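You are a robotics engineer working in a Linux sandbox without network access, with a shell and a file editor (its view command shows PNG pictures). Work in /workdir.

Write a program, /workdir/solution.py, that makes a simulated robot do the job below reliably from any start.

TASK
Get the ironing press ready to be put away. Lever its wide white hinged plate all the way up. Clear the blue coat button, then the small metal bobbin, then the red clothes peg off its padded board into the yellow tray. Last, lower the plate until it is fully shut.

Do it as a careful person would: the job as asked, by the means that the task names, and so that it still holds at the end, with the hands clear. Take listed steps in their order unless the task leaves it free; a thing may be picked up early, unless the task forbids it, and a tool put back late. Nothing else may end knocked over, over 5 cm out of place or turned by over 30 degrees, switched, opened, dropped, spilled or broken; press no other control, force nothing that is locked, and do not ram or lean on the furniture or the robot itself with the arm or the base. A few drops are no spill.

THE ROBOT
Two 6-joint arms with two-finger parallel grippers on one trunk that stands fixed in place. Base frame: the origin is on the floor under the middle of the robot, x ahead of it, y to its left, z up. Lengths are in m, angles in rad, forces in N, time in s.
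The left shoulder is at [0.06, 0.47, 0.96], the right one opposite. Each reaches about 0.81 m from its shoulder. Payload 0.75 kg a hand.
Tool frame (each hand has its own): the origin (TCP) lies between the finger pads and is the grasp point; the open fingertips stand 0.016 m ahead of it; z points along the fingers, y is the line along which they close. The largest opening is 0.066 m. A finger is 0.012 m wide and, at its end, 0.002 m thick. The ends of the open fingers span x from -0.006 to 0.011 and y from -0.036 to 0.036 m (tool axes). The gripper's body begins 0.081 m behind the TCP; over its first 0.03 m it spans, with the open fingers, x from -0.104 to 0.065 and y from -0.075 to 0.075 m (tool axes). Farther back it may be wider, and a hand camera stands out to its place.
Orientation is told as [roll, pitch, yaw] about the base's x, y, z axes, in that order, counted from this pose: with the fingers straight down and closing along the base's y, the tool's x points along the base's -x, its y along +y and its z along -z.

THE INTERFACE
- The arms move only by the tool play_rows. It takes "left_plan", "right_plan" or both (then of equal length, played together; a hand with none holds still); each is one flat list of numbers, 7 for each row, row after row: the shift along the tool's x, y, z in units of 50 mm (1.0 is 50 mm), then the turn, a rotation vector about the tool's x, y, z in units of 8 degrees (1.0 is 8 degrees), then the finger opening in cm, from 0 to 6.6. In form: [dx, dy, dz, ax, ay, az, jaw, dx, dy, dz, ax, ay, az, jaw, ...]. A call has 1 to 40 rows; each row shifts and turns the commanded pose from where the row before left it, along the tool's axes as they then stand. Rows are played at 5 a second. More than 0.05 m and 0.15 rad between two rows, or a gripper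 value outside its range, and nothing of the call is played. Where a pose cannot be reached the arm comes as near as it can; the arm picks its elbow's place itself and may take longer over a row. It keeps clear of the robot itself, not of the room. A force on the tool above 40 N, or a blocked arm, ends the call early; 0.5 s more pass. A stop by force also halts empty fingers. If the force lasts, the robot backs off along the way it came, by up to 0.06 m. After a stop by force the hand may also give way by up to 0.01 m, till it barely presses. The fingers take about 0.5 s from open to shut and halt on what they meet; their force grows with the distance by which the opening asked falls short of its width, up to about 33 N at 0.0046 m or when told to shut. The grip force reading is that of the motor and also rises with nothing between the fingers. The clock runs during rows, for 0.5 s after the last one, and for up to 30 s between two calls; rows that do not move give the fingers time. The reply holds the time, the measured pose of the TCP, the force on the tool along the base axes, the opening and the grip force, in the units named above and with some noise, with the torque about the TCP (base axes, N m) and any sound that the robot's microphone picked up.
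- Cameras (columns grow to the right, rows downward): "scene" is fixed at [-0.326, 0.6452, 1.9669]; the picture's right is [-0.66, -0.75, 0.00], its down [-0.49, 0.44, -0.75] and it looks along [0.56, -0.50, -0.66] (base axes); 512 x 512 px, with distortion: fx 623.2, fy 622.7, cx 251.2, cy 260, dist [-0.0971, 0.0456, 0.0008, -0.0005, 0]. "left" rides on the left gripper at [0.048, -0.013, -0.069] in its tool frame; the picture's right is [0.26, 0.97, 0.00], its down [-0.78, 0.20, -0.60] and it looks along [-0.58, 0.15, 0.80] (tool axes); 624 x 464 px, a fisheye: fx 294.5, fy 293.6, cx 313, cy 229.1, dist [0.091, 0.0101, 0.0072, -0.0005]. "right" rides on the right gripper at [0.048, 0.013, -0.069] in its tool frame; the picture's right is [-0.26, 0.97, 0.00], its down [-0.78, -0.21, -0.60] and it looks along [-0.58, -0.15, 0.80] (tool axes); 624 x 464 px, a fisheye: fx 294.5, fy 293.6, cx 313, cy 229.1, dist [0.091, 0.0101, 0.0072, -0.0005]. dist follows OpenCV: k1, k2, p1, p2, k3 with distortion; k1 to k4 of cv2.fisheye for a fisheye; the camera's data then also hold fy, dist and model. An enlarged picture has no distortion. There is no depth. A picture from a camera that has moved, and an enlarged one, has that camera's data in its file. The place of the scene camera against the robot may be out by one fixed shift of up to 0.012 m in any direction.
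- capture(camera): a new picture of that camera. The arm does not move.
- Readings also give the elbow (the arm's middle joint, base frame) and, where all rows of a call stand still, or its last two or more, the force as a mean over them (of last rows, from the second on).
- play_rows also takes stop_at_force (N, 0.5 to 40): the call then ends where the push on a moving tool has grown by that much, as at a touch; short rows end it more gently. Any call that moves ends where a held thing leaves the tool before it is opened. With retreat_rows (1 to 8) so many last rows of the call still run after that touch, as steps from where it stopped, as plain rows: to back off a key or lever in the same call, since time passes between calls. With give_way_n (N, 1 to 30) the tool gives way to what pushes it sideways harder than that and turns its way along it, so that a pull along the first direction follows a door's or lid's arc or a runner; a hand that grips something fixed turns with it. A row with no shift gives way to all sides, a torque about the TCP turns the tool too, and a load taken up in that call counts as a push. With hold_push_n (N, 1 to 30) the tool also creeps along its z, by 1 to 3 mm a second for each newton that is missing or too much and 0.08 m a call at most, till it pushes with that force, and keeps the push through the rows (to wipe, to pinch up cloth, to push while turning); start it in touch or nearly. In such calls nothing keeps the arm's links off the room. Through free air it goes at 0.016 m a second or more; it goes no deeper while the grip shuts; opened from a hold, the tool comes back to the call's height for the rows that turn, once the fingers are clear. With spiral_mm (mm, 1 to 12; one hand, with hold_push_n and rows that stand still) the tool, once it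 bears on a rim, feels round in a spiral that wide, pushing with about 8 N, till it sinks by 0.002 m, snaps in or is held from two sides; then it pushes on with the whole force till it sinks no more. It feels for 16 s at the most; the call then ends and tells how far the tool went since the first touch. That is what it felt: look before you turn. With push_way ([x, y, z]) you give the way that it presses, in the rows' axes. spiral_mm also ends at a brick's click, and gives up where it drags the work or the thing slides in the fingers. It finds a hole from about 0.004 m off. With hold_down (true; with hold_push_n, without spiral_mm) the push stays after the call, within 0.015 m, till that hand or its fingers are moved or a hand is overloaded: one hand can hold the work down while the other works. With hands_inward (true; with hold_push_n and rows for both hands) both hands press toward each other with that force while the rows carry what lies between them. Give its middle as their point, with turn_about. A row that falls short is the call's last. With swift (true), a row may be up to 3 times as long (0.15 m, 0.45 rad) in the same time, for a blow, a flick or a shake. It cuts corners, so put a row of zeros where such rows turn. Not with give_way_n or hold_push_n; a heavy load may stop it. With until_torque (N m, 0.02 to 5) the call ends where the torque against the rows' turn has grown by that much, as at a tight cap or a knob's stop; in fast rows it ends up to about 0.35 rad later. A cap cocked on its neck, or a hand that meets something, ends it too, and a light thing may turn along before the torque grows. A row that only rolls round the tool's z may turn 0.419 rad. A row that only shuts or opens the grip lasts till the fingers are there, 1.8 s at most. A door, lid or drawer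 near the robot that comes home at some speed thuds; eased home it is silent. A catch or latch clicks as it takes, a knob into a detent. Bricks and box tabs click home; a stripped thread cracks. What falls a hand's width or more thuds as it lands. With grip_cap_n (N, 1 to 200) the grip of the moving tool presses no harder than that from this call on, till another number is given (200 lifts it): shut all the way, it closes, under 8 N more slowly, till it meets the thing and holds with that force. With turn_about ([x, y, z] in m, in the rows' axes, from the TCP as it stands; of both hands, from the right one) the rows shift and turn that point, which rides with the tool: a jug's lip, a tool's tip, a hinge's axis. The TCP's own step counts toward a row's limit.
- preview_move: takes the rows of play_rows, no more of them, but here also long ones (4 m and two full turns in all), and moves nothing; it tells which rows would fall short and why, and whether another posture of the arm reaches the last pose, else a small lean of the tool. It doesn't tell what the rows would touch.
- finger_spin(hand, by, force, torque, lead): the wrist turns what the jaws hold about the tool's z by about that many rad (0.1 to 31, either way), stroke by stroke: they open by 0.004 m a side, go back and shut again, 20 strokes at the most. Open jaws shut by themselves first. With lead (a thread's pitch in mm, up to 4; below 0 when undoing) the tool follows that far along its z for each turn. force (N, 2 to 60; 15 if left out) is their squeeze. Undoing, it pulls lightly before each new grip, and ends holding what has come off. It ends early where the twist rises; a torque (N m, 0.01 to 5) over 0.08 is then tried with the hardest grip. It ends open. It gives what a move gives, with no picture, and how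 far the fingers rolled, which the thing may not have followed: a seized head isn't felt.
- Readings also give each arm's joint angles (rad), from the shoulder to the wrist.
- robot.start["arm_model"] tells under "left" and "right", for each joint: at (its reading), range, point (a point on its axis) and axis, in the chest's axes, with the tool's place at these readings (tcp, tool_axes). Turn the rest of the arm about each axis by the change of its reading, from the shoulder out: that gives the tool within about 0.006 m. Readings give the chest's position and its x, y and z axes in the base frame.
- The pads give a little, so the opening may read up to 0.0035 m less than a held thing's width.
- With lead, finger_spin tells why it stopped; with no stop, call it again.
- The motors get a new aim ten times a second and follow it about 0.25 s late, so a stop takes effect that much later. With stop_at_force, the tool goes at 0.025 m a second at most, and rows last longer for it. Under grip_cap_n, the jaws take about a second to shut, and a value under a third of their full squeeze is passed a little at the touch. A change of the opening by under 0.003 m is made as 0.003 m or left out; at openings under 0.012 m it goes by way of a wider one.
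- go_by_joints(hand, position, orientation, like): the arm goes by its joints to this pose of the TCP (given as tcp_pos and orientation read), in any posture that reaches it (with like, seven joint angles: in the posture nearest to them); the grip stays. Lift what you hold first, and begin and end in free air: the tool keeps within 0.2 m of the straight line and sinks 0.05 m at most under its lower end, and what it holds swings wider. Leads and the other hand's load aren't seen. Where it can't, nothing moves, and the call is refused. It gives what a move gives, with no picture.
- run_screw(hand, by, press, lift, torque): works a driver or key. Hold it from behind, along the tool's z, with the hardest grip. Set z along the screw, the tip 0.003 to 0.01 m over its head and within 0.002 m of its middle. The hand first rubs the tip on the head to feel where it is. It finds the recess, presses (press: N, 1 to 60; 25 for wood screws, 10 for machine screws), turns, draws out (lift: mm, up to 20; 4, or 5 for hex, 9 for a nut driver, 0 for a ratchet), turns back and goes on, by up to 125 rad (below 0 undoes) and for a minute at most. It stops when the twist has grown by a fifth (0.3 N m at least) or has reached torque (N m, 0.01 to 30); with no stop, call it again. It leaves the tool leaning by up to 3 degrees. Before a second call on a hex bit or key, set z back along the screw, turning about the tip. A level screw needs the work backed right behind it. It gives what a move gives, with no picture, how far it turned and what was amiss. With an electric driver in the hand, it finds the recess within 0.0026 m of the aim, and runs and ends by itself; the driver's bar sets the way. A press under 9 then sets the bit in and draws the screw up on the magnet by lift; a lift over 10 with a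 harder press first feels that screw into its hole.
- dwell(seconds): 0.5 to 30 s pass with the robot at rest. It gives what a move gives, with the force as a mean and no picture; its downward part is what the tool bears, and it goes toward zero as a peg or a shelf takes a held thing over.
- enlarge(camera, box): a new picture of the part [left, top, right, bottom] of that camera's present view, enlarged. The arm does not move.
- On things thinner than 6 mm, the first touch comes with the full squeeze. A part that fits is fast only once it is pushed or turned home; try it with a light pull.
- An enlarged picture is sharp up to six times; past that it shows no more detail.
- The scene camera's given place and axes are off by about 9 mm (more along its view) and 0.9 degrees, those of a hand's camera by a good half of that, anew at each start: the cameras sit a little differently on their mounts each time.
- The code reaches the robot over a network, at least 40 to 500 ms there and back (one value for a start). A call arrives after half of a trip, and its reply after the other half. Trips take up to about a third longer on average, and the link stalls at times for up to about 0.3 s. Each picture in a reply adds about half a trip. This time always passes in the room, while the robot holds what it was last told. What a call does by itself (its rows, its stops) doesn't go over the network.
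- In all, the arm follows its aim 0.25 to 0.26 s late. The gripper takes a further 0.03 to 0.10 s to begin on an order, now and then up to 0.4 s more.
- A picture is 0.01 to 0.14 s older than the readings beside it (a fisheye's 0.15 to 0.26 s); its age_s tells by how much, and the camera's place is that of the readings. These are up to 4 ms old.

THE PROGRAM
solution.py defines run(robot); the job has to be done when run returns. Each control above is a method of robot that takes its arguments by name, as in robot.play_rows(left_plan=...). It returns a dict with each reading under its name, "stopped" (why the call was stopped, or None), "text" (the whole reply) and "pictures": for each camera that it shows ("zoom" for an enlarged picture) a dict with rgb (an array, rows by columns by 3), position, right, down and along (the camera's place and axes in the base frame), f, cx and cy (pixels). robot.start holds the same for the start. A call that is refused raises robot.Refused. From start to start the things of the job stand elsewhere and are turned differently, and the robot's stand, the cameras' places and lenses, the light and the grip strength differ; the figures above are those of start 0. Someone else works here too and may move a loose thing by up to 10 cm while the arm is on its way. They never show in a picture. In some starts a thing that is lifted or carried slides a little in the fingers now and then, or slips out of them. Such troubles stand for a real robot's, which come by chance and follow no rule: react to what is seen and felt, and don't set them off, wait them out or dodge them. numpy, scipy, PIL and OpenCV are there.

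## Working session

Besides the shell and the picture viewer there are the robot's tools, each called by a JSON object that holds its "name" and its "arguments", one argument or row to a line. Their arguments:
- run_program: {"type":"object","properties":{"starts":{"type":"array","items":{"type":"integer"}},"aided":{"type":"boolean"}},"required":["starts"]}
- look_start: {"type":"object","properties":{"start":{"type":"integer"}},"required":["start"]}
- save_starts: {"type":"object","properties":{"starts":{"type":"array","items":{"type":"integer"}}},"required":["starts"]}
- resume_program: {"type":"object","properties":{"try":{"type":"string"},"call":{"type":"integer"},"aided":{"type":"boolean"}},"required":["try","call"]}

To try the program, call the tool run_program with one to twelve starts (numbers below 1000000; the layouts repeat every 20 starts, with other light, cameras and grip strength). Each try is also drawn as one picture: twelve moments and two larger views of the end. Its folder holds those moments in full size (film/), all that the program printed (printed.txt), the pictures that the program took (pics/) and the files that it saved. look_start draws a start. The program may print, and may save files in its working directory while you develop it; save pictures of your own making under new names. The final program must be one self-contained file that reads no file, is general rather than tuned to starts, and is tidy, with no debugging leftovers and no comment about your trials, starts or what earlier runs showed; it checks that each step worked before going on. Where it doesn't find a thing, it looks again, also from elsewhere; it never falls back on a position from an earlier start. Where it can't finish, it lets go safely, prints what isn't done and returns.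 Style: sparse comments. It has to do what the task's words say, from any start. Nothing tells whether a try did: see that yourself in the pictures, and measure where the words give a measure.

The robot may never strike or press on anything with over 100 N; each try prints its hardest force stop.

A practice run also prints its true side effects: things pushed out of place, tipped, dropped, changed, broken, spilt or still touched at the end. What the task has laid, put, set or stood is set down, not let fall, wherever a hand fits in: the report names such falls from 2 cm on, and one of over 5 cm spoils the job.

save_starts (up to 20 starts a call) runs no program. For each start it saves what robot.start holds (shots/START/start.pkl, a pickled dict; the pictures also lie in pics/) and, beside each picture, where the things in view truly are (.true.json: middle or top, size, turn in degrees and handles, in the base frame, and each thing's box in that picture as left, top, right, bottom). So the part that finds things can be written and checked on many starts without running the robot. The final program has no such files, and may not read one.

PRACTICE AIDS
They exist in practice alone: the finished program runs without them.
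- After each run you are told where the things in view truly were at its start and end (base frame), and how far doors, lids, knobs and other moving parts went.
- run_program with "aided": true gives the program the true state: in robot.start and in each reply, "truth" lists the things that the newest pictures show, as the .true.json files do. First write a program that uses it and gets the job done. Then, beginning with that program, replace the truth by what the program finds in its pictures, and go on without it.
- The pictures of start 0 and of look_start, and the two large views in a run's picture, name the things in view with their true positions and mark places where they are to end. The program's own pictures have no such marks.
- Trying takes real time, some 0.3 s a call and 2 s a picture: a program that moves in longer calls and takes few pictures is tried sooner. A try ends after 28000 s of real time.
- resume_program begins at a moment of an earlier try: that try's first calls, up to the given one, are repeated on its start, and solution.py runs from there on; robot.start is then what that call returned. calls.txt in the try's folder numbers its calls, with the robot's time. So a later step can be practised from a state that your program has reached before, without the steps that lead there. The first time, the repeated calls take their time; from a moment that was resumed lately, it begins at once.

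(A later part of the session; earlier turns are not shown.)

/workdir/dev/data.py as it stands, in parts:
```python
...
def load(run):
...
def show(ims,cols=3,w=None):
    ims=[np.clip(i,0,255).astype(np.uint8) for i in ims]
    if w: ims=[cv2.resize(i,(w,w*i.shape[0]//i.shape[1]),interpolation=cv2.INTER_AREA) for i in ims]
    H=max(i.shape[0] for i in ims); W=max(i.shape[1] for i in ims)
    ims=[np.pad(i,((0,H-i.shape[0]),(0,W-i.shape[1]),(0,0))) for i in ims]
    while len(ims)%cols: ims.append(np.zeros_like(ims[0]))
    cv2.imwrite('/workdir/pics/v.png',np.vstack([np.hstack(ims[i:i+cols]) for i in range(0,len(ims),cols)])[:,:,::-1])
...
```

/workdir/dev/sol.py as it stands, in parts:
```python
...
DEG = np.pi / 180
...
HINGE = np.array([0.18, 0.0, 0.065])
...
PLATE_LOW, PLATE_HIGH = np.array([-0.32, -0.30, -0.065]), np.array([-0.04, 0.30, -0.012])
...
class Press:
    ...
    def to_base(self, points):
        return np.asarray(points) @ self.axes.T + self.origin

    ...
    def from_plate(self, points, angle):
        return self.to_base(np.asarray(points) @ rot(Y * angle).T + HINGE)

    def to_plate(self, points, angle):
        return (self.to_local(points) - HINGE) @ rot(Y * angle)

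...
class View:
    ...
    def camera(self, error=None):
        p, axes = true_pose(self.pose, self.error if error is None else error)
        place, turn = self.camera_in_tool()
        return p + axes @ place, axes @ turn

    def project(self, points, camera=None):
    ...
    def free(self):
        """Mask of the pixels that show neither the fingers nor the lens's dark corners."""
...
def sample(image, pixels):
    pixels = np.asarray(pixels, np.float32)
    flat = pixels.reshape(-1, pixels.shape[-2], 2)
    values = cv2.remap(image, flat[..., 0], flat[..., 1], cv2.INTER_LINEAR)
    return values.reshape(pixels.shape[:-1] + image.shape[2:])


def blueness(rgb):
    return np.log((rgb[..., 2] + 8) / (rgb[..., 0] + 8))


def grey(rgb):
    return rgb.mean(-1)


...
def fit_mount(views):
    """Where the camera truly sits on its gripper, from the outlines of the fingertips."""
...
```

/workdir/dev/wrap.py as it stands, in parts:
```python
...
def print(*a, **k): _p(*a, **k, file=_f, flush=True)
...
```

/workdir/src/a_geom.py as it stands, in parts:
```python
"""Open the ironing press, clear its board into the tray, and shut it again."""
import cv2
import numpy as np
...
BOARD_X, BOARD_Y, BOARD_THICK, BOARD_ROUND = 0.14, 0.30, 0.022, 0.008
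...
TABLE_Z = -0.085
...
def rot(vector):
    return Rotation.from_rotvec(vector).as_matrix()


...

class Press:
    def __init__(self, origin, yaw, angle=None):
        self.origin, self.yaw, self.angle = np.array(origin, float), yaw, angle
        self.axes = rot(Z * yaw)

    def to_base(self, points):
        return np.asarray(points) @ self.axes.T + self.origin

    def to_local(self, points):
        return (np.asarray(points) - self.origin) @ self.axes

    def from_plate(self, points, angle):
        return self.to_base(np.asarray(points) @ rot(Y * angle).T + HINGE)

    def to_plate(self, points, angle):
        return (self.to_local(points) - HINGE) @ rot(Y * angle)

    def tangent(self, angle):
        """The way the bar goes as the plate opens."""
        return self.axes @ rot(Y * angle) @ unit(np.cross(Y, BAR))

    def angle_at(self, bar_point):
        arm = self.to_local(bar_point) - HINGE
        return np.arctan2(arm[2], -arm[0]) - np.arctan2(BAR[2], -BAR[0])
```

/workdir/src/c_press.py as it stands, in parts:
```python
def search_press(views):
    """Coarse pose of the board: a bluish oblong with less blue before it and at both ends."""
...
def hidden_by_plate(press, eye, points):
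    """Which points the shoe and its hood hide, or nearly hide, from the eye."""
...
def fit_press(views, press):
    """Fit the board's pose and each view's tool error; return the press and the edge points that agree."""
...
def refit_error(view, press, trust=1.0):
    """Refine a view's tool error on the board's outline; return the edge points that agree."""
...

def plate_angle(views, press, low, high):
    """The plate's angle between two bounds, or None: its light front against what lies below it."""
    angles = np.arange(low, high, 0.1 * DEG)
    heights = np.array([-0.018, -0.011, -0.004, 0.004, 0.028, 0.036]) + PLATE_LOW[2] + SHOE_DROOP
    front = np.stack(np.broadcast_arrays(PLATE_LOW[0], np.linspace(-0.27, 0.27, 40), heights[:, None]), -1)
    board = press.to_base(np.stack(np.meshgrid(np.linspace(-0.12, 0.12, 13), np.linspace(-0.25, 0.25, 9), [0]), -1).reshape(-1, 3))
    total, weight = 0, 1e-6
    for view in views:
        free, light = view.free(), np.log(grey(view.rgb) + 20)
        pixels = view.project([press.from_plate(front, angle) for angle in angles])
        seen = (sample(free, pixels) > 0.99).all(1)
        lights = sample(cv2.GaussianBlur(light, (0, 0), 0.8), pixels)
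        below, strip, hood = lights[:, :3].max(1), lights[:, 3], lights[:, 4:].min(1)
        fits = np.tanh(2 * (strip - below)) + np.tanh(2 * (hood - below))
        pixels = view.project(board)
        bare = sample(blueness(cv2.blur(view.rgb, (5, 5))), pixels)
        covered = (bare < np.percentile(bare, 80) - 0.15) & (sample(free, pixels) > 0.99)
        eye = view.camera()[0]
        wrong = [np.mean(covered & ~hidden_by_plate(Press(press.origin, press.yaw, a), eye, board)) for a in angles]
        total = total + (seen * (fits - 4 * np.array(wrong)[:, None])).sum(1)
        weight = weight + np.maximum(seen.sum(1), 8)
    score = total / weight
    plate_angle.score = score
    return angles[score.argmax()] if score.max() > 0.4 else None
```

View /workdir/pics/v.png

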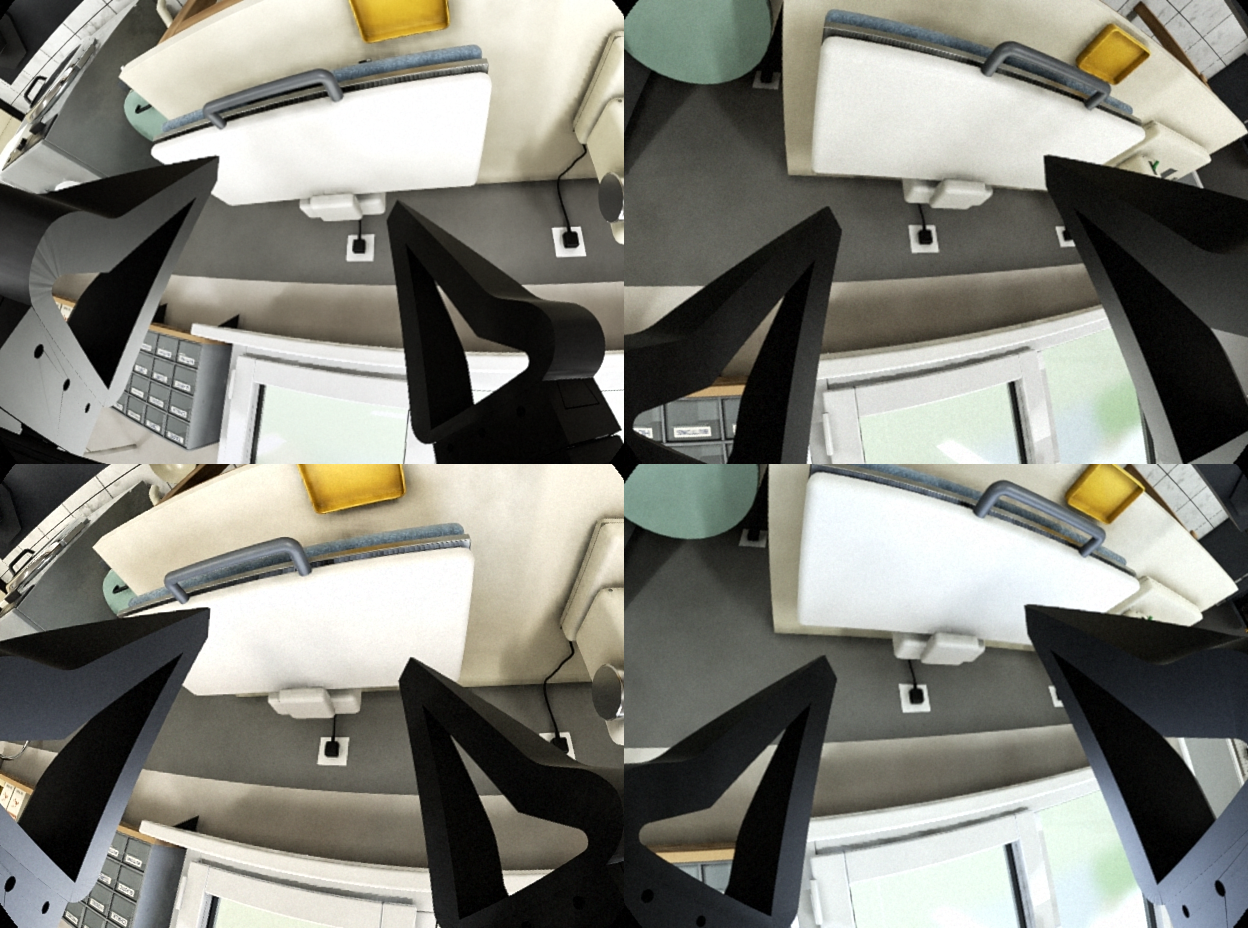

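```bash
cd /workdir; python - <<'E'
s=open('src/c_press.py').read()
a=s.index("def plate_angle")
s=s[:a]+'''def plate_angle(views, press, low, high):
    """The plate's angle between two bounds, or None: its front shows a metal strip, a dark gap and the white hood."""
    angles = np.arange(low, high, 0.1 * DEG)
    heights = np.array([-0.080, -0.072, -0.058, -0.048, -0.041, -0.030])
    front = np.stack(np.broadcast_arrays(PLATE_LOW[0] + 0.003 * (heights[:, None] > -0.05),
                                         np.linspace(-0.27, 0.27, 40), heights[:, None]), -1)
    total, weight = 0, 1e-6
    for view in views:
        pixels = view.project([press.from_plate(front, angle) for angle in angles])
        seen = (sample(view.free(), pixels) > 0.99).all(1)
        lights = sample(cv2.GaussianBlur(np.log(grey(view.rgb) + 20), (0, 0), 0.6), pixels)
        below, strip, gap, hood = lights[:, :2].max(1), lights[:, 2], lights[:, 3], lights[:, 4:].min(1)
        fits = np.tanh(hood - gap) + np.tanh(2 * (hood - below)) / 2 + np.tanh(2 * (strip - gap)) / 4
        total, weight = total + (seen * fits).sum(1), weight + np.maximum(seen.sum(1), 8)
    score = total / weight
    plate_angle.score = score  #dbg
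    return angles[score.argmax()] if score.max() > 0.4 else None


'''
open('src/c_press.py','w').write(s)
E
cd dev; cat > prep.py <<'E'
from data import *
def prep(run,kl=2,kr=4):
    V=load(run); fn='/workdir/dev/cache_%s.pkl'%run
    if os.path.exists(fn): c=pickle.load(open(fn,'rb'))
    else:
        views=[V[kl],V[kr]]
        for v in views: v.mount=fit_mount([V[v.hand],v])[0]
        press=search_press(views); press.angle=25*DEG; press,_=fit_press(views,press)
        c=dict(origin=press.origin,yaw=press.yaw,**{v.hand:(v.mount,v.error) for v in views}); pickle.dump(c,open(fn,'wb'))
    for k,v in V.items():
        if k!='start': v.mount,v.error=(a.copy() for a in c[v.hand])
    return V,Press(c['origin'],c['yaw'],25*DEG)
E
cat > t27.py <<'E'
from prep import *
for run in ('009_start3','009_start7','010_start10','010_start7','013_start10','014_start10','014_start3','014_start5','012_start7'):
    V,press=prep(run); out=[]; seen=set()
    for k,v in V.items():
        if not isinstance(k,int): continue
        t=v.truth.get('ironing press plate',{}).get('now')
        if t is None or (round(t/4),v.hand) in seen: continue
        seen.add((round(t/4),v.hand)); press.angle=t*DEG
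        a=plate_angle([v],press,-4*DEG,66*DEG); s=plate_angle.score.max(); n=refit_error(v,press); b=plate_angle([v],press,-4*DEG,66*DEG)
        f=lambda a:'  - ' if a is None else '%+.1f'%(a/DEG-t)
        out.append('%s%.0f:%s/%s(%.1f,%d)'%(v.hand[0],t,f(a),f(b),plate_angle.score.max(),n))
    print(run,' '.join(out))
E
time python t27.py
```

```text
009_start3 l25:+0.9/+1.0(1.4,80) r25:+0.6/+0.5(1.4,106) l42:-0.3/-0.1(1.1,102) l42:-0.3/-0.2(1.1,106) l37:+0.2/-0.1(1.2,112) l34:+16.8/+0.8(0.8,92) r34:+0.4/+0.4(1.0,153) l3:+1.4/+48.4(0.4,18)
009_start7 l25:+0.6/+0.6(1.1,77) r25:+0.8/+0.8(1.4,98) l43:+2.4/+2.2(1.2,95) l41:+2.2/+0.7(1.3,126) l37:+1.8/+0.5(1.0,120) l34:-3.4/-3.2(1.0,98) r34:+0.5/-4.2(1.2,111) l10:+0.6/+0.7(1.4,50) l3:+0.6/+7.4(0.5,14)
010_start10 l25:+1.1/+1.1(1.3,80) r25:+0.8/+0.8(1.4,92) l22:+1.3/+1.4(1.0,74) r21:+1.0/+1.1(1.2,87) l3:+1.5/+49.2(0.7,28) r3:+3.8/+8.8(0.4,13)
010_start7 l25:+0.5/+0.5(1.2,78) r25:+0.7/+0.7(1.4,96) l3:+0.7/+6.3(0.6,18) r3:+0.1/+0.1(1.1,0)
013_start10 l25:+1.1/+1.1(1.3,80) r25:+0.4/+0.4(1.4,91) l27:+1.2/+1.2(1.0,87) l59:-3.6/-2.7(0.9,119)
014_start10 l25:+1.1/+1.1(1.3,79) r25:+0.3/+0.2(1.4,94) l51:-3.5/-3.1(0.9,118) l50:-0.2/+0.0(0.7,126) l60:-3.5/-2.4(0.8,122)
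014_start3 l25:+1.0/+1.0(1.4,78) r25:+0.7/+0.6(1.4,103) l60:-4.6/-3.7(0.9,101) l58:-4.6/-3.4(0.8,126)
014_start5 l25:+1.5/+1.5(1.5,85) r25:+0.8/+0.7(1.4,103) l57:-0.9/-1.2(1.0,127) l60:-0.6/-1.0(0.9,119)
012_start7 l25:+0.6/+0.6(1.1,77) r25:+0.8/+0.8(1.4,98) l60:+2.9/-2.1(1.0,120)
real	0m20.551s
user	0m20.305s
sys	0m0.339s
```

```bash
cd /workdir; python - <<'E'
s=open('src/c_press.py').read()
s=s.replace('''        fits = np.tanh(hood - gap) + np.tanh(2 * (hood - below)) / 2 + np.tanh(2 * (strip - gap)) / 4
''','''        eye = np.array([press.to_plate(view.camera()[0], angle) for angle in angles]) - PLATE_LOW
        from_below = np.clip(4 * eye[:, 2:] / eye[:, :1] - 0.5, 0, 1)
        fits = (from_below * (np.tanh(2 * (strip - below)) + np.tanh(2 * (hood - below)))
                + (1 - from_below) * (np.tanh(hood - gap) + np.tanh(2 * (hood - below)) / 2 + np.tanh(2 * (strip - gap)) / 4))
''').replace("[-0.080, -0.072, -0.058, -0.048, -0.041, -0.030]","[-0.077, -0.067, -0.059, -0.048, -0.039, -0.029]")
open('src/c_press.py','w').write(s)
E
cd dev; sed -i 's/b=plate_angle(\[v\],press,-4\*DEG,66\*DEG)/b=plate_angle([v],press,(t-9)*DEG,(t+9)*DEG)/' t27.py; python t27.py; python - <<'E'
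from prep import *
V,press=prep('008_start1'); W,_=prep('008_start7')
print([k for k in V],[k for k in W])
show([V[k].rgb for k in (34,39,44,51)]+[W[k].rgb for k in (32,42,52,62)]+[W[64].rgb],cols=3,w=520)
E
```

```text
009_start3 l25:+0.7/+0.8(1.4,80) r25:+0.0/-0.1(1.5,106) l42:-0.4/-0.3(1.2,102) l42:-0.3/-0.5(1.0,106) l37:+0.0/-0.3(1.2,112) l34:+19.3/+0.4(0.7,92) r34:+21.6/-4.5(1.0,153) l3:+50.4/+5.1(0.4,18)
009_start7 l25:+33.9/+0.4(1.2,77) r25:+0.0/+0.1(1.4,98) l43:+1.7/+1.6(1.1,95) l41:+18.2/+0.3(1.3,126) l37:+22.3/+0.2(1.0,120) l34:+25.2/-3.5(1.0,98) r34:-4.5/-4.4(1.4,111) l10:+0.3/+0.6(1.4,50) l3:+56.6/+7.2(0.5,14)
010_start10 l25:+0.3/+0.3(1.4,80) r25:+0.2/+0.2(1.5,92) l22:+32.1/+1.1(1.1,74) r21:+0.8/+0.5(1.3,87) l3:+1.4/+3.6(0.8,28) r3:+3.6/+8.6(0.5,13)
010_start7 l25:+33.8/+0.3(1.2,78) r25:+0.0/+0.0(1.4,96) l3:+56.6/+6.1(0.6,18) r3:+54.5/+0.0(1.2,0)
013_start10 l25:+0.3/+0.3(1.4,80) r25:+0.2/+0.2(1.5,91) l27:+26.7/-4.1(1.1,87) l59:-1.3/-0.6(1.6,119)
014_start10 l25:+0.3/+0.3(1.4,79) r25:+0.2/+0.1(1.5,94) l51:-0.6/-0.4(1.7,118) l50:-0.6/-0.6(1.3,126) l60:-1.2/-0.3(1.6,122)
014_start3 l25:+0.7/+0.8(1.4,78) r25:+0.0/-0.1(1.5,103) l60:-2.3/-1.5(1.6,101) l58:-1.9/-1.0(1.4,126)
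014_start5 l25:+1.0/+1.0(1.5,85) r25:-0.1/-0.2(1.4,103) l57:+1.3/+1.1(1.7,127) l60:+1.4/+1.1(1.6,119)
012_start7 l25:+33.9/+0.4(1.2,77) r25:+0.0/+0.1(1.4,98) l60:+4.9/+0.1(1.7,120)
['start', 'left', 'right', 2, 4, 6, 11, 29, 31, 32, 34, 39, 44, 49, 51, 56, 59, 61] ['start', 'left', 'right', 2, 4, 6, 10, 27, 29, 30, 32, 37, 42, 47, 52, 57, 62, 64]
```

View /workdir/pics/v.png

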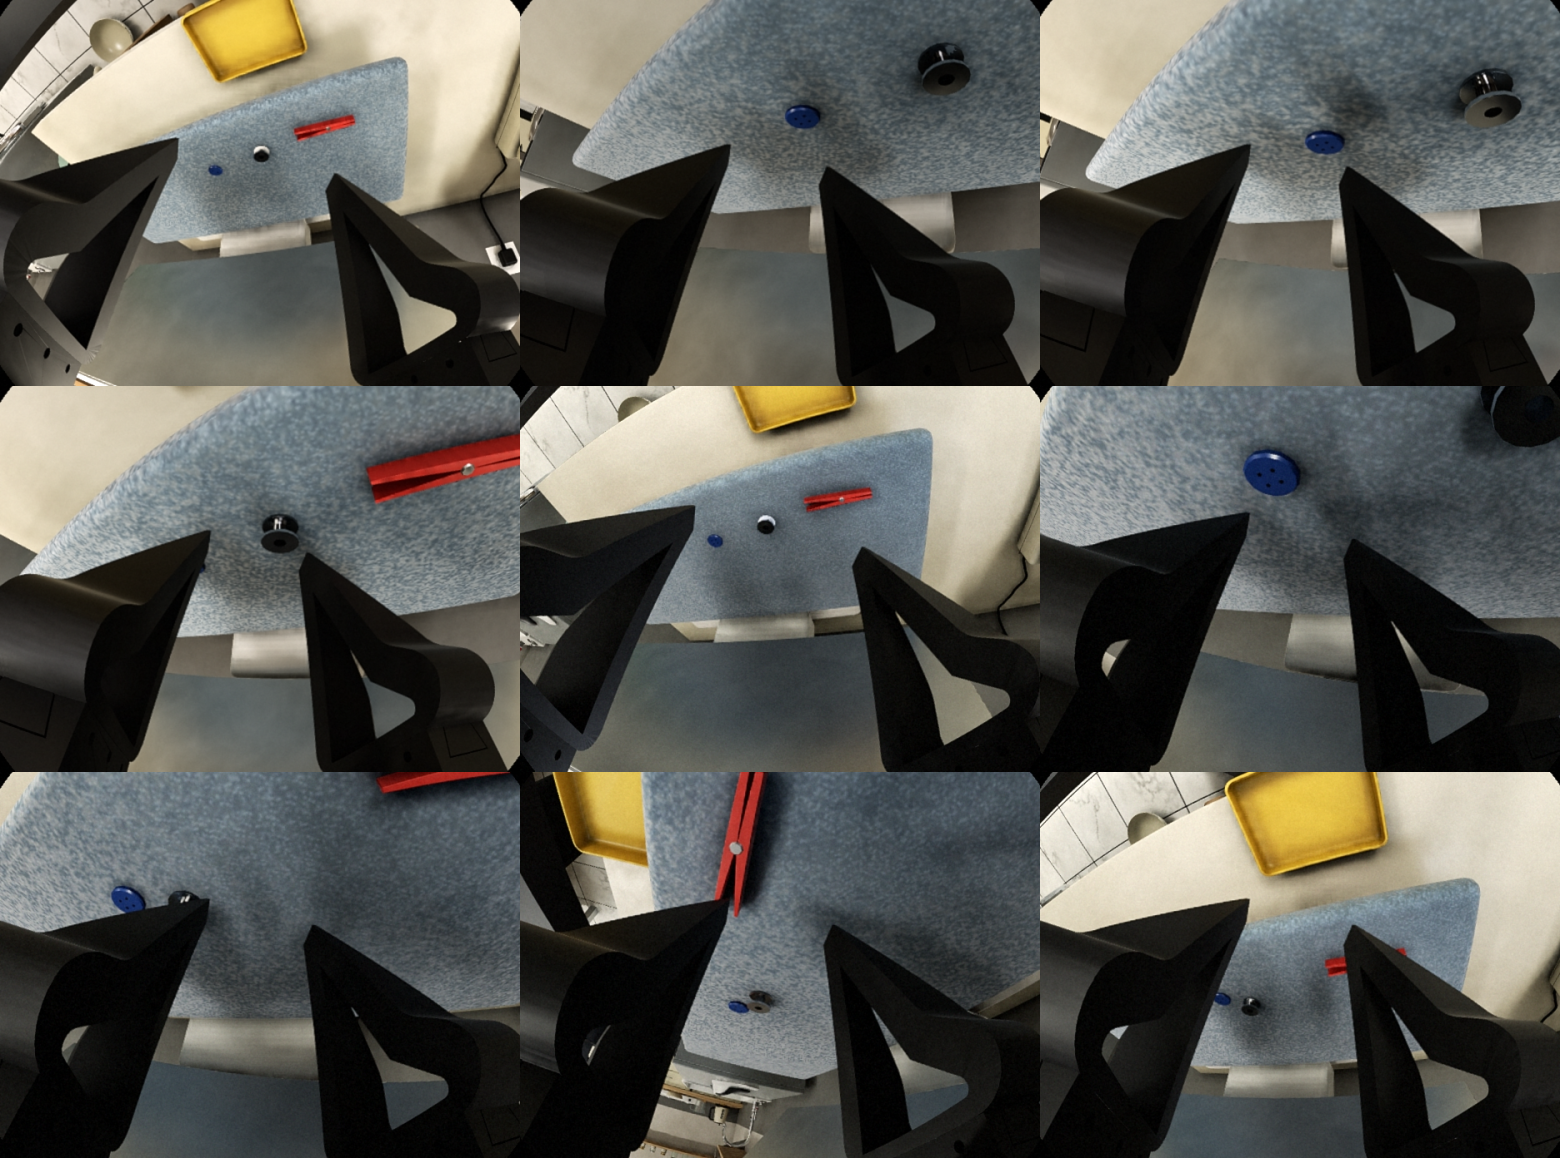

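```bash
cd /workdir
python - <<'E'
s=open('src/c_press.py').read()
s=s.replace("[-0.077, -0.067, -0.059, -0.048, -0.039, -0.029]","[-0.077, -0.067, -0.059, -0.048, -0.040, -0.035, -0.030, -0.025]")
s=s.replace('''        total, weight = total + (seen * fits)''','''        fits -= 4 * np.array([wrongly_bare(Press(press.origin, press.yaw, angle)) for angle in angles])[:, None]
        total, weight = total + (seen * fits)''')
s=s.replace('''    for view in views:
        pixels = view.project([press.from_plate(front''','''    for view in views:
        wrongly_bare = board_cover(view, press)
        pixels = view.project([press.from_plate(front''')
s=s.replace('''def plate_angle(''','''def board_cover(view, press):
    """A function that tells how much of the board looks covered though a given plate would leave it bare."""
    grid = np.meshgrid(np.linspace(-0.12, 0.12, 13), np.linspace(-0.25, 0.25, 9), [0])
    points = press.to_base(np.stack(grid, -1).reshape(-1, 3))
    pixels, eye = view.project(points), view.camera()[0]
    blue = sample(blueness(cv2.blur(view.rgb, (5, 5))), pixels)
    covered = (blue < np.percentile(blue, 80) - 0.15) & (sample(view.free(), pixels) > 0.99)
    return lambda trial: np.mean(covered & ~hidden_by_plate(trial, eye, points))


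def plate_angle(''')
open('src/c_press.py','w').write(s)
E
cd dev; python t27.py | cut -c1-220; cat > t28.py <<'E'
from prep import *
ims=[]
for run,ks in (('008_start1',(34,39,44,49,51,56,61)),('008_start7',(32,42,47,52,57,62,64))):
    V,press=prep(run); press.angle=60*DEG; e=None
    for k in ks:
        v=V[k]
        if e is None: refit_error(v,press); e=v.error
        v.error=e.copy()
        t=[x.truth['empty bobbin'] for j,x in V.items() if isinstance(j,int) and j<=k and 'empty bobbin' in x.truth][-1]
        if not ims: print(t)
        piv=np.array([.71,.01 if run.endswith('7') else -.09,0]); 
        c=press.to_base(np.array(t['middle'])*[1,1,0]-np.array([x for x in V['start']['truth'] if x['name']=='ironing press plate'][0]['middle'])*[1,1,0]-[-.01,0,0])
        g=np.stack(np.meshgrid(np.arange(-.05,.05,.0005),np.arange(-.05,.05,.0005),[.012],indexing='ij'),-1)[:,:,0]+c
        px=v.project(g); im=sample(v.rgb,px)*(.3+.7*sample(v.free(),px))[...,None]; ims.append(255*(im/255)**.7)
show(ims,cols=7)
E
python t28.py
```

```text
009_start3 l25:+0.7/+0.8(1.4,80) r25:+0.1/-0.1(1.4,106) l42:-0.4/-0.3(0.8,102) l42:-0.3/-0.5(0.7,106) l37:+16.2/-0.4(1.0,112) l34:+19.4/  - (0.3,92) r34:+21.6/+0.0(0.7,153) l3:+1.4/  - (0.4,18)
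009_start7 l25:+0.3/+0.4(1.1,77) r25:+0.2/+0.2(1.3,98) l43:+1.7/+1.7(0.9,95) l41:+18.2/+0.3(1.1,126) l37:+22.3/+0.6(0.8,120) l34:+25.2/+0.8(0.7,98) r34:+21.8/+0.1(0.9,111) l10:+0.5/+0.6(1.4,50) l3:+56.6/+6.6(0.6,14)
010_start10 l25:+0.3/+0.3(1.3,80) r25:+0.2/+0.2(1.4,92) l22:+1.0/+1.1(1.0,74) r21:+0.9/+0.6(1.2,87) l3:+1.5/+3.8(0.8,28) r3:+3.7/+8.7(0.4,13)
010_start7 l25:+0.3/+0.3(1.1,78) r25:+0.1/+0.1(1.3,96) l3:+56.6/+5.5(0.6,18) r3:+54.5/+0.0(1.1,0)
013_start10 l25:+0.3/+0.3(1.3,80) r25:+0.2/+0.2(1.4,91) l27:+0.7/+0.7(1.0,87) l59:-1.3/-0.6(1.5,119)
014_start10 l25:+0.3/+0.3(1.3,79) r25:+0.2/+0.1(1.4,94) l51:-0.6/-0.4(1.5,118) l50:-0.6/-0.6(1.1,126) l60:-1.2/-0.3(1.5,122)
014_start3 l25:+0.8/+0.8(1.4,78) r25:+0.1/+0.0(1.4,103) l60:-2.3/-1.5(1.5,101) l58:-1.9/-1.0(1.3,126)
014_start5 l25:+1.1/+1.1(1.4,85) r25:+0.0/-0.1(1.3,103) l57:+1.2/+1.0(1.6,127) l60:+1.4/+1.0(1.6,119)
012_start7 l25:+0.3/+0.4(1.1,77) r25:+0.2/+0.2(1.3,98) l60:+4.9/+0.0(1.5,120)
{'name': 'empty bobbin', 'centre': [0.46, 0.06, 0.891], 'size': [0.021, 0.021, 0.012], 'yaw': 90.0, 'tilt': 0, 'foot_top_z': [0.885, 0.897]}Traceback (most recent call last):
  File "/workdir/dev/t28.py", line 12, in <module>
    c=press.to_base(np.array(t['middle'])*[1,1,0]-np.array([x for x in V['start']['truth'] if x['name']=='ironing press plate'][0]['middle'])*[1,1,0]-[-.01,0,0])
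                             ~^^^^^^^^^^
KeyError: 'middle'
```

View /workdir/pics/v.png

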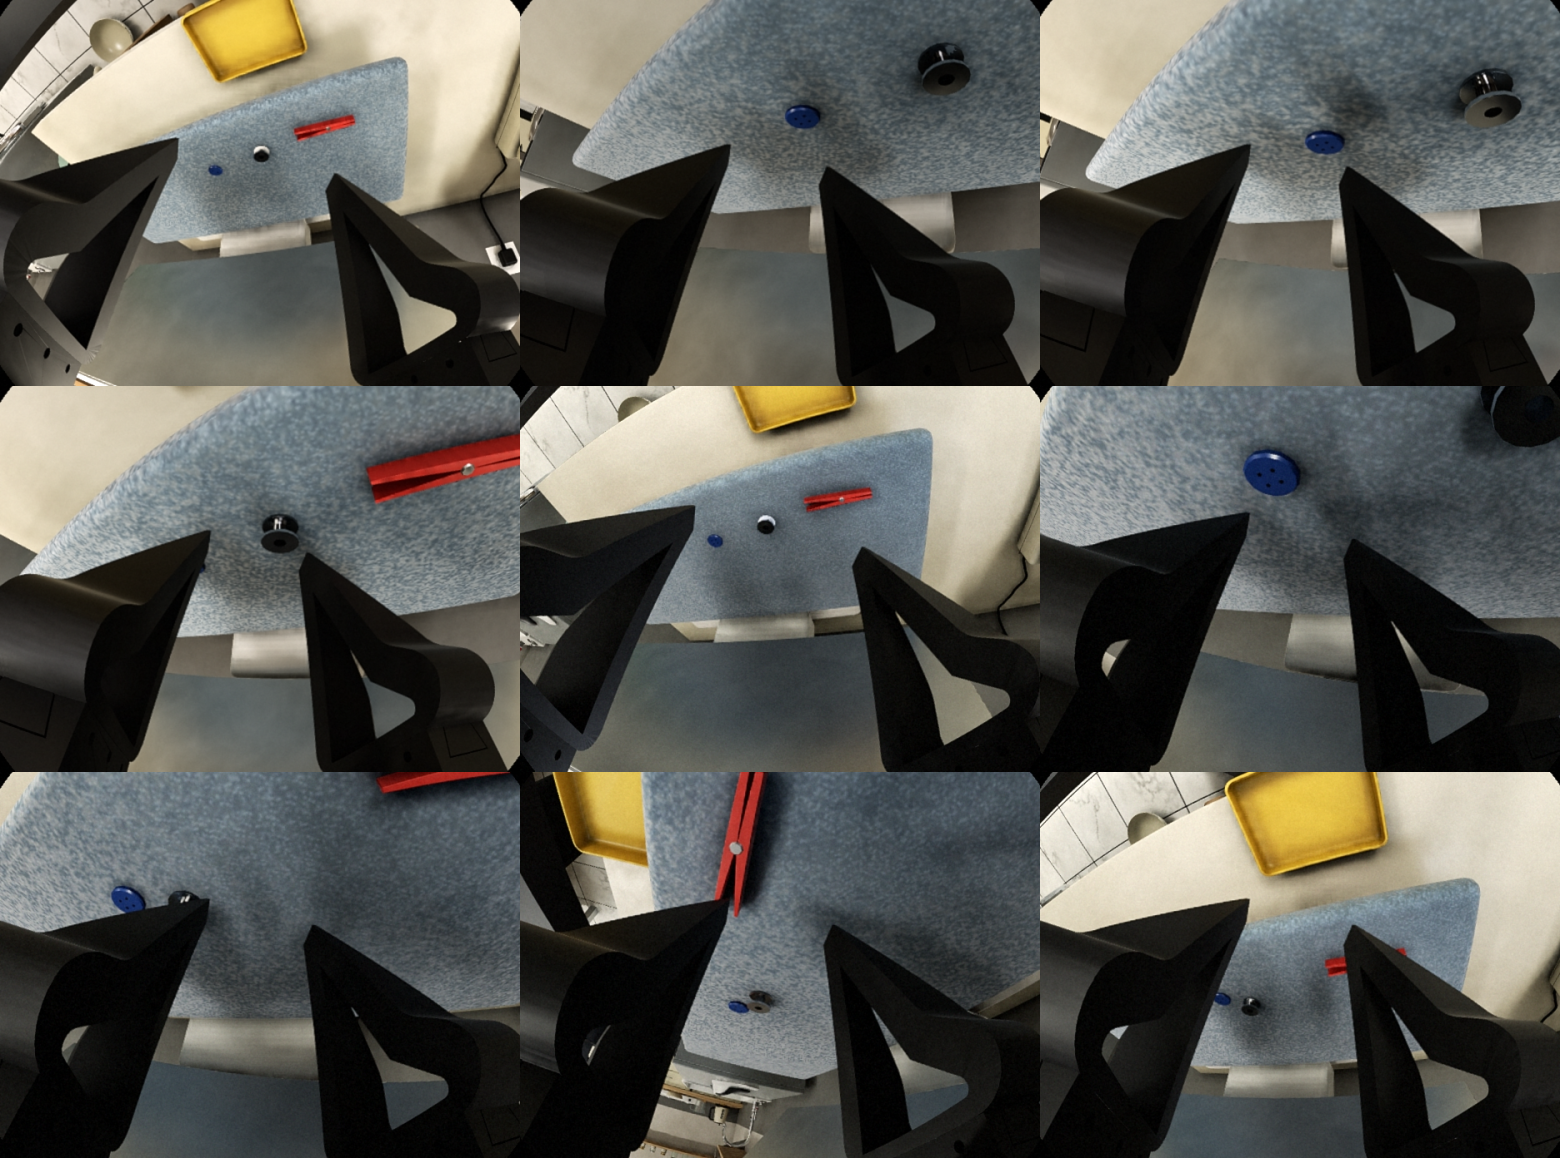

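```bash
cd /workdir; python - <<'E'
s=open('src/c_press.py').read()
s=s.replace('''        fits -= 4 * np.array([wrongly_bare(Press(press.origin, press.yaw, angle)) for angle in angles])[:, None]
''','''        wrong = np.array([wrongly_bare(Press(press.origin, press.yaw, angle)) for angle in angles])
        fits -= 4 * (wrong - wrong.min())[:, None]
''')
open('src/c_press.py','w').write(s)
E
cd dev; cat >> prep.py <<'E'
def local_truth(V,k,name):
    T={t['name']:t for t in V['start']['truth']}
    for j,x in V.items():
        if isinstance(j,int) and j<=k: T.update(x.truth)
    p=T['ironing press plate']; hinge=np.array(p.get('pivot',p.get('hinge',p.get('axis_at',[0,0,0]))))
    return np.array(T[name]['centre'])-hinge+HINGE, T[name]
E
python - <<'E'
from prep import *
V=load('008_start1'); print([t for t in V['start']['truth'] if t['name'] in('ironing press plate','battery tray')])
E
```

```text
[{'name': 'ironing press plate', 'centre': [0.54, -0.04, 0.998], 'handles': [[0.366, -0.04, 1.075]], 'moves': 'turns', 'axis': [0.0, 1.0, 0.0], 'pivot': [0.71, -0.04, 0.95], 'now': 25.0, 'shut_open': [0.0, 60.0]}, {'name': 'battery tray', 'centre': [0.326, 0.094, 0.811], 'size': [0.13, 0.1, 0.022], 'yaw': -91.0, 'tilt': 0, 'foot_top_z': [0.8, 0.822]}]
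```

```bash
cd /workdir/dev; cat > t28.py <<'E'
from prep import *
ims=[]
for run,ks in (('008_start1',(34,39,44,49,51,56,61)),('008_start7',(32,42,47,52,57,62,64))):
    V,press=prep(run); press.angle=60*DEG; e=None
    for k in ks:
        v=V[k]
        if e is None: refit_error(v,press); e=v.error
        v.error=e.copy()
        c=press.to_base(local_truth(V,k,'empty bobbin')[0]*[1,1,0])
        g=np.stack(np.meshgrid(np.arange(-.04,.04,.0004),np.arange(-.04,.04,.0004),[.012],indexing='ij'),-1)[:,:,0]+c
        px=v.project(g); im=sample(v.rgb,px)*(.3+.7*sample(v.free(),px))[...,None]; ims.append(255*(im/255)**.7)
show(ims,cols=7)
E
python t28.py && echo ok
```

```text
ok
```

View /workdir/pics/v.png

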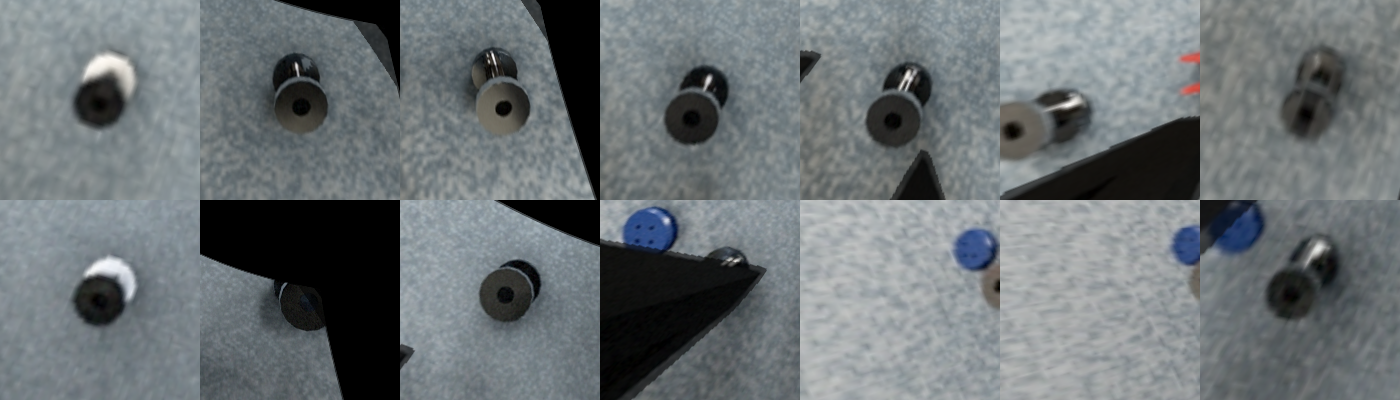

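```bash
cd /workdir; python - <<'E'
s=open('src/a_geom.py').read()
a=s.index("class Press:"); b=s.index("    def from_plate")
s=s[:a]+'''def box_distance(points, low, high):
    """Distance from a box, below zero inside it."""
    beyond = np.maximum(low - points, points - high)
    return np.linalg.norm(np.maximum(beyond, 0), axis=-1) + np.minimum(beyond.max(-1), 0)


class Frame:
    """A level frame."""

    def __init__(self, origin, yaw):
        self.origin, self.yaw, self.axes = np.array(origin, float), yaw, rot(Z * yaw)

    def to_base(self, points):
        return np.asarray(points) @ self.axes.T + self.origin

    def to_local(self, points):
        return (np.asarray(points) - self.origin) @ self.axes


class Press(Frame):
    def __init__(self, origin, yaw, angle=None):
        super().__init__(origin, yaw)
        self.angle = angle

'''+s[b:]
open('src/a_geom.py','w').write(s)
E
cat > src/c_things.py <<'E'
def ramp(value, low, high):
    return np.clip((value - low) / (high - low), 0, 1)


def redness(rgb):
    return np.log((rgb[..., 0] + 8) / (rgb[..., 1] + 8))


def looks_blue(rgb, *_):
    return ramp(blueness(rgb), 0.5, 0.9)


def looks_red(rgb, *_):
    return ramp(redness(rgb), 0.5, 0.9)


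def looks_yellow(rgb, *_):
    return ramp(-blueness(rgb), 0.6, 1.0) * (1 - ramp(redness(rgb), 0.4, 0.6))


def looks_metal(rgb, seen, step):
    """Neither blue nor red, and unlike the surface around it."""
    rgb = cv2.GaussianBlur(rgb, (0, 0), 0.0007 / step)
    filled = np.where(seen[..., None], rgb, np.median(rgb[seen], 0)).astype(np.uint8)
    around = cv2.medianBlur(filled, int(0.03 / step) * 2 + 1).astype(np.float32)
    unlike = abs(np.log((grey(rgb) + 8) / (grey(around) + 8))) + 2 * abs(blueness(rgb) - blueness(around))
    coloured = cv2.dilate(np.maximum(looks_blue(rgb), looks_red(rgb)), np.ones((int(0.004 / step) | 1,) * 2))
    return ramp(unlike, 0.15, 0.55) * (1 - coloured)


Kind = namedtuple("Kind", "name size round looks")
BUTTON = Kind("blue coat button", np.array([0.022, 0.022, 0.004]), True, looks_blue)
BOBBIN = Kind("metal bobbin", np.array([0.021, 0.021, 0.012]), True, looks_metal)
PEG = Kind("red clothes peg", np.array([0.074, 0.014, 0.011]), False, looks_red)
TRAY = Kind("yellow tray", np.array([0.130, 0.100, 0.022]), False, looks_yellow)


class Thing(Frame):
    """A thing's origin is the middle of its foot; x runs along its length."""

    def __init__(self, kind, origin, yaw, score=1.0):
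        super().__init__(origin, yaw)
        self.kind, self.score = kind, score

    def distance(self, points):
        local, size = self.to_local(points), self.kind.size
        if self.kind.round:
            local = np.stack([np.hypot(local[..., 0], local[..., 1]), 0 * local[..., 1], local[..., 2]], -1)
        return box_distance(local, size * [-0.5, -0.5, 0], size * [0.5, 0.5, 1])


def template(kind, yaw, step):
    """Weights that sum to one on a thing's top view and to minus one on a rim around it."""
    rim = 0.008 + 0.05 * kind.size[0]
    reach = np.arange(int((np.hypot(*kind.size[:2]) / 2 + rim) / step) + 1) * step
    grid = np.stack(np.meshgrid(*[np.r_[-reach[:0:-1], reach]] * 2, [kind.size[2] / 2], indexing="ij"), -1)[:, :, 0]
    away = Thing(kind, np.zeros(3), yaw).distance(grid)
    inside, around = away <= 0, (away > 0) & (away < rim)
    return (inside / inside.sum() - around / around.sum()).astype(np.float32)


def likely_yaws(evidence):
    outlines = cv2.findContours((evidence.T > 0).astype(np.uint8), cv2.RETR_EXTERNAL, cv2.CHAIN_APPROX_SIMPLE)[0]
    outlines = sorted(outlines, key=cv2.contourArea, reverse=True)[:3]
    large = [o for o in outlines if cv2.contourArea(o) > 0.2 * cv2.contourArea(outlines[0])]
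    return [cv2.minAreaRect(o)[2] * DEG - turn for o in large for turn in (0, np.pi / 2)]


def locate(view, kind, centre, reach, surface):
    """Find a thing on the level of centre; surface tells which points of that level count."""
    step = max(0.0005, reach / 200, kind.size[1] / 80)
    across = np.arange(-reach - kind.size[0], reach + kind.size[0], step)
    grid = np.stack(np.meshgrid(across, across, [0], indexing="ij"), -1)[:, :, 0] + centre
    eye, free, layers = view.camera()[0], view.free(), []
    for height in (0, kind.size[2]):
        points = grid + height * Z
        pixels = view.project(points)
        behind = eye + (points - eye) * (eye[2] - centre[2]) / max(eye[2] - centre[2] - height, 1e-3)
        seen = (sample(free, pixels) > 0.99) & surface(behind, eye)
        if not seen.any():
            return None
        layers.append(((kind.looks(sample(view.rgb, pixels), seen, step) - 0.5) * seen).astype(np.float32))
    best, near = None, (abs(grid - centre) <= reach).all(-1)
    for yaw in [0.0] if kind.round else likely_yaws(layers[1]):
        scores = cv2.filter2D(np.mean(layers, 0), -1, template(kind, yaw, step), borderType=cv2.BORDER_CONSTANT) * near
        peak = np.unravel_index(scores.argmax(), scores.shape)
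        if scores[peak] > (best.score if best else 0.4):
            best = Thing(kind, grid[peak], yaw, scores[peak])
    return best


E
sed -i 's/^import cv2$/from collections import namedtuple\n\nimport cv2/' src/a_geom.py; sed -i '1s/$/\n/' /dev/null; head -8 src/a_geom.py
cd dev; cat > t29.py <<'E'
from prep import *
names={BUTTON.name:'coat button',BOBBIN.name:'empty bobbin',PEG.name:'clothes peg',TRAY.name:'battery tray'}
for run,ks in (('008_start1',(32,34,39,44,49,51,56,59,61)),('008_start7',(30,32,37,42,47,52,57,62,64))):
    V,press=prep(run); press.angle=60*DEG; e=None
    board=lambda p,eye:(abs(press.to_local(p))[...,:2]<[BOARD_X-.006,BOARD_Y-.006]).all(-1)&~hidden_by_plate(press,eye,p)
    for k in ks:
        v=V[k]
        if e is None: refit_error(v,press); e=v.error
        for refit in (0,1):
            v.error=e.copy(); n=refit_error(v,press) if refit else 0; out=[]; t0=time.time()
            for kind in (BUTTON,BOBBIN,PEG,TRAY):
                tr,T=local_truth(V,k,names[kind.name])
                if kind is TRAY: th=locate(v,kind,press.to_base([-.25,.15,TABLE_Z]),.3,lambda p,eye:True)
                else: th=locate(v,kind,press.to_base([0,0,0]),.3,board)
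                out.append('   -   ' if th is None else '%3.0f %3.0f%s (%.2f)'%(*((press.to_local(th.origin)-tr)*1000)[:2],'' if kind.round else ' %3.0fd'%(((th.yaw-press.yaw)/DEG-T['yaw']+90)%180-90),th.score))
            print(run[-6:],k,n,' | '.join(out),'de',(v.error-e)*[1e3,1e3,1e3,57,57,57] if refit else '%.1fs'%(time.time()-t0))
E
python t29.py
```

```text
"""Open the ironing press, clear its board into the tray, and shut it again."""
from collections import namedtuple

import cv2
import numpy as np
from scipy.optimize import least_squares
from scipy.spatial.transform import Rotation

start1 32 0   3  -2 (0.66) |   1  -1 (0.62) |   1   0  -2d (0.62) |    -    de 0.5s
start1 32 123   1  -2 (0.66) |   1  -1 (0.62) |   1  -1  -2d (0.61) |    -    de [-2.9 -2.8 -2.  -0.6 -0.2  0.2]
start1 34 0   8  -7 (0.74) |   6  -3 (0.61) |   4   0  -1d (0.60) |  11  -4  -1d (0.64) de 0.5s
start1 34 79   3  -4 (0.72) |   1  -3 (0.61) |   1  -1  -2d (0.60) |   8  -3  -1d (0.65) de [-1.4 -2.9 -2.  -0.5  0.4  0.3]
start1 39 0  13  -7 (0.79) |   6   1 (0.49) |    -    |    -    de 0.5s
start1 39 20   5  -6 (0.78) |   5   1 (0.50) |    -    |    -    de [-2.3 -0.1 -1.9  0.8  1.4  2.1]
start1 44 0  14  -7 (0.76) |   8   3 (0.46) |    -    |    -    de 0.5s
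start1 44 25   1  -1 (0.72) |   0   3 (0.50) |    -    |    -    de [-4.1  1.2 -6.4 -0.2  1.   2.2]
start1 49 0    -    |  10  -6 (0.52) |   4  -1   2d (0.57) |    -    de 0.5s
start1 49 36    -    |   4  -5 (0.54) |   4  -1  -2d (0.60) |    -    de [-2.3 -1.1 -1.9  0.1  1.8  1.8]
start1 51 0    -    |  12  -6 (0.44) |   4  -1   5d (0.49) |    -    de 0.5s
start1 51 34    -    |   4  -5 (0.47) |   4  -1  -2d (0.53) |    -    de [-3.4 -0.2 -2.2  0.5  1.4  1.9]
start1 56 0  20 -74 (0.67) |  10  78 (0.49) |   7 -17   0d (0.72) | -13  -3  90d (0.45) de 0.6s
start1 56 29   9 -36 (0.68) |   5 -24 (0.49) |   4 -10  -2d (0.72) | -16   5  89d (0.44) de [ 0.8  0.1 -4.4  1.5  2.5 -0. ]
start1 59 0  27 -87 (0.62) |  10  82 (0.44) |   7 -14   4d (0.63) |    -    de 0.6s
start1 59 32  18 -66 (0.66) |   9 -38 (0.45) |   5 -12   4d (0.63) |    -    de [ 0.5 -0.3 -3.6  1.5  0.4 -0.2]
start1 61 0  17  -6 (0.66) |  12  -0 (0.56) |    -    |   4   1   1d (0.68) de 0.6s
start1 61 56   4  -5 (0.64) |   1  -3 (0.58) |    -    |  -1  -2   0d (0.72) de [-2.2 -3.6 -3.7 -0.1  0.4  0.8]
start7 30 0   2  -4 (0.72) |   2  -4 (0.65) |   0  -1   1d (0.63) |  18  -4 -15d (0.47) de 0.5s
start7 30 126   2  -4 (0.72) |   1  -3 (0.66) |   0  -1   1d (0.63) |  18  -4 -15d (0.47) de [ 1.7  1.3  0.   0.2  0.1 -0. ]
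start7 32 0  -0   6 (0.76) |  -0   5 (0.64) |  -0   7   1d (0.69) |    -    de 0.6s
start7 32 90   2  -3 (0.78) |   1  -1 (0.64) |   0   1   1d (0.68) |    -    de [-0.6 -1.5 -0.1  1.1 -0.8 -0.3]
start7 37 0  -2  -0 (0.86) |  13  -1 (0.41) |    -    |    -    de 0.5s
start7 37 10  -2  -0 (0.85) |   8  -4 (0.41) |    -    |    -    de [-0.2  0.8 -1.9 -0.2 -1.2 -3.3]
start7 42 0  -1  -2 (0.83) |   9  -3 (0.46) |    -    |    -    de 0.5s
start7 42 11  -2  -0 (0.81) |   3  -4 (0.45) |    -    |    -    de [ 0.4  1.  -4.6 -0.4 -1.5 -2.9]
start7 47 0  -3   4 (0.71) |  -0   5 (0.65) |    -    |    -    de 0.5s
start7 47 19  -0   1 (0.72) |  -0   3 (0.66) |    -    |    -    de [ 1.9 -0.1 -2.4  1.1 -0.7 -1.7]
start7 52 0  -5   1 (0.55) |    -    |    -    |    -    de 0.5s
start7 52 8   0  -5 (0.57) |    -    |    -    |    -    de [-0.3  0.  -0.4  0.9 -0.8 -2.5]
start7 57 0  -1  52 (0.52) |  -4  45 (0.54) |  -0  22   1d (0.52) |    -    de 0.6s
start7 57 14 -11  64 (0.46) | -10  55 (0.54) |  -4  28   1d (0.52) |    -    de [-3.2  1.   0.5  0.7  2.9  1.7]
start7 62 0  -4  55 (0.47) |  -5  43 (0.47) |  -2  11   1d (0.53) |    -    de 0.6s
start7 62 9  -9  58 (0.46) | -10  45 (0.47) |  -5  14   1d (0.52) |    -    de [-2.6  0.3 -0.5  0.7  0.3  0.9]
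start7 64 0    -    |  -4   3 (0.54) |    -    |   8   5  -1d (0.66) de 0.5s
start7 64 51    -    |  -1  -0 (0.54) |    -    |   9   1   0d (0.66) de [ 1.1 -1.3 -0.4  0.7 -0.4 -0.9]sed: couldn't edit /dev/null: not a regular file
```

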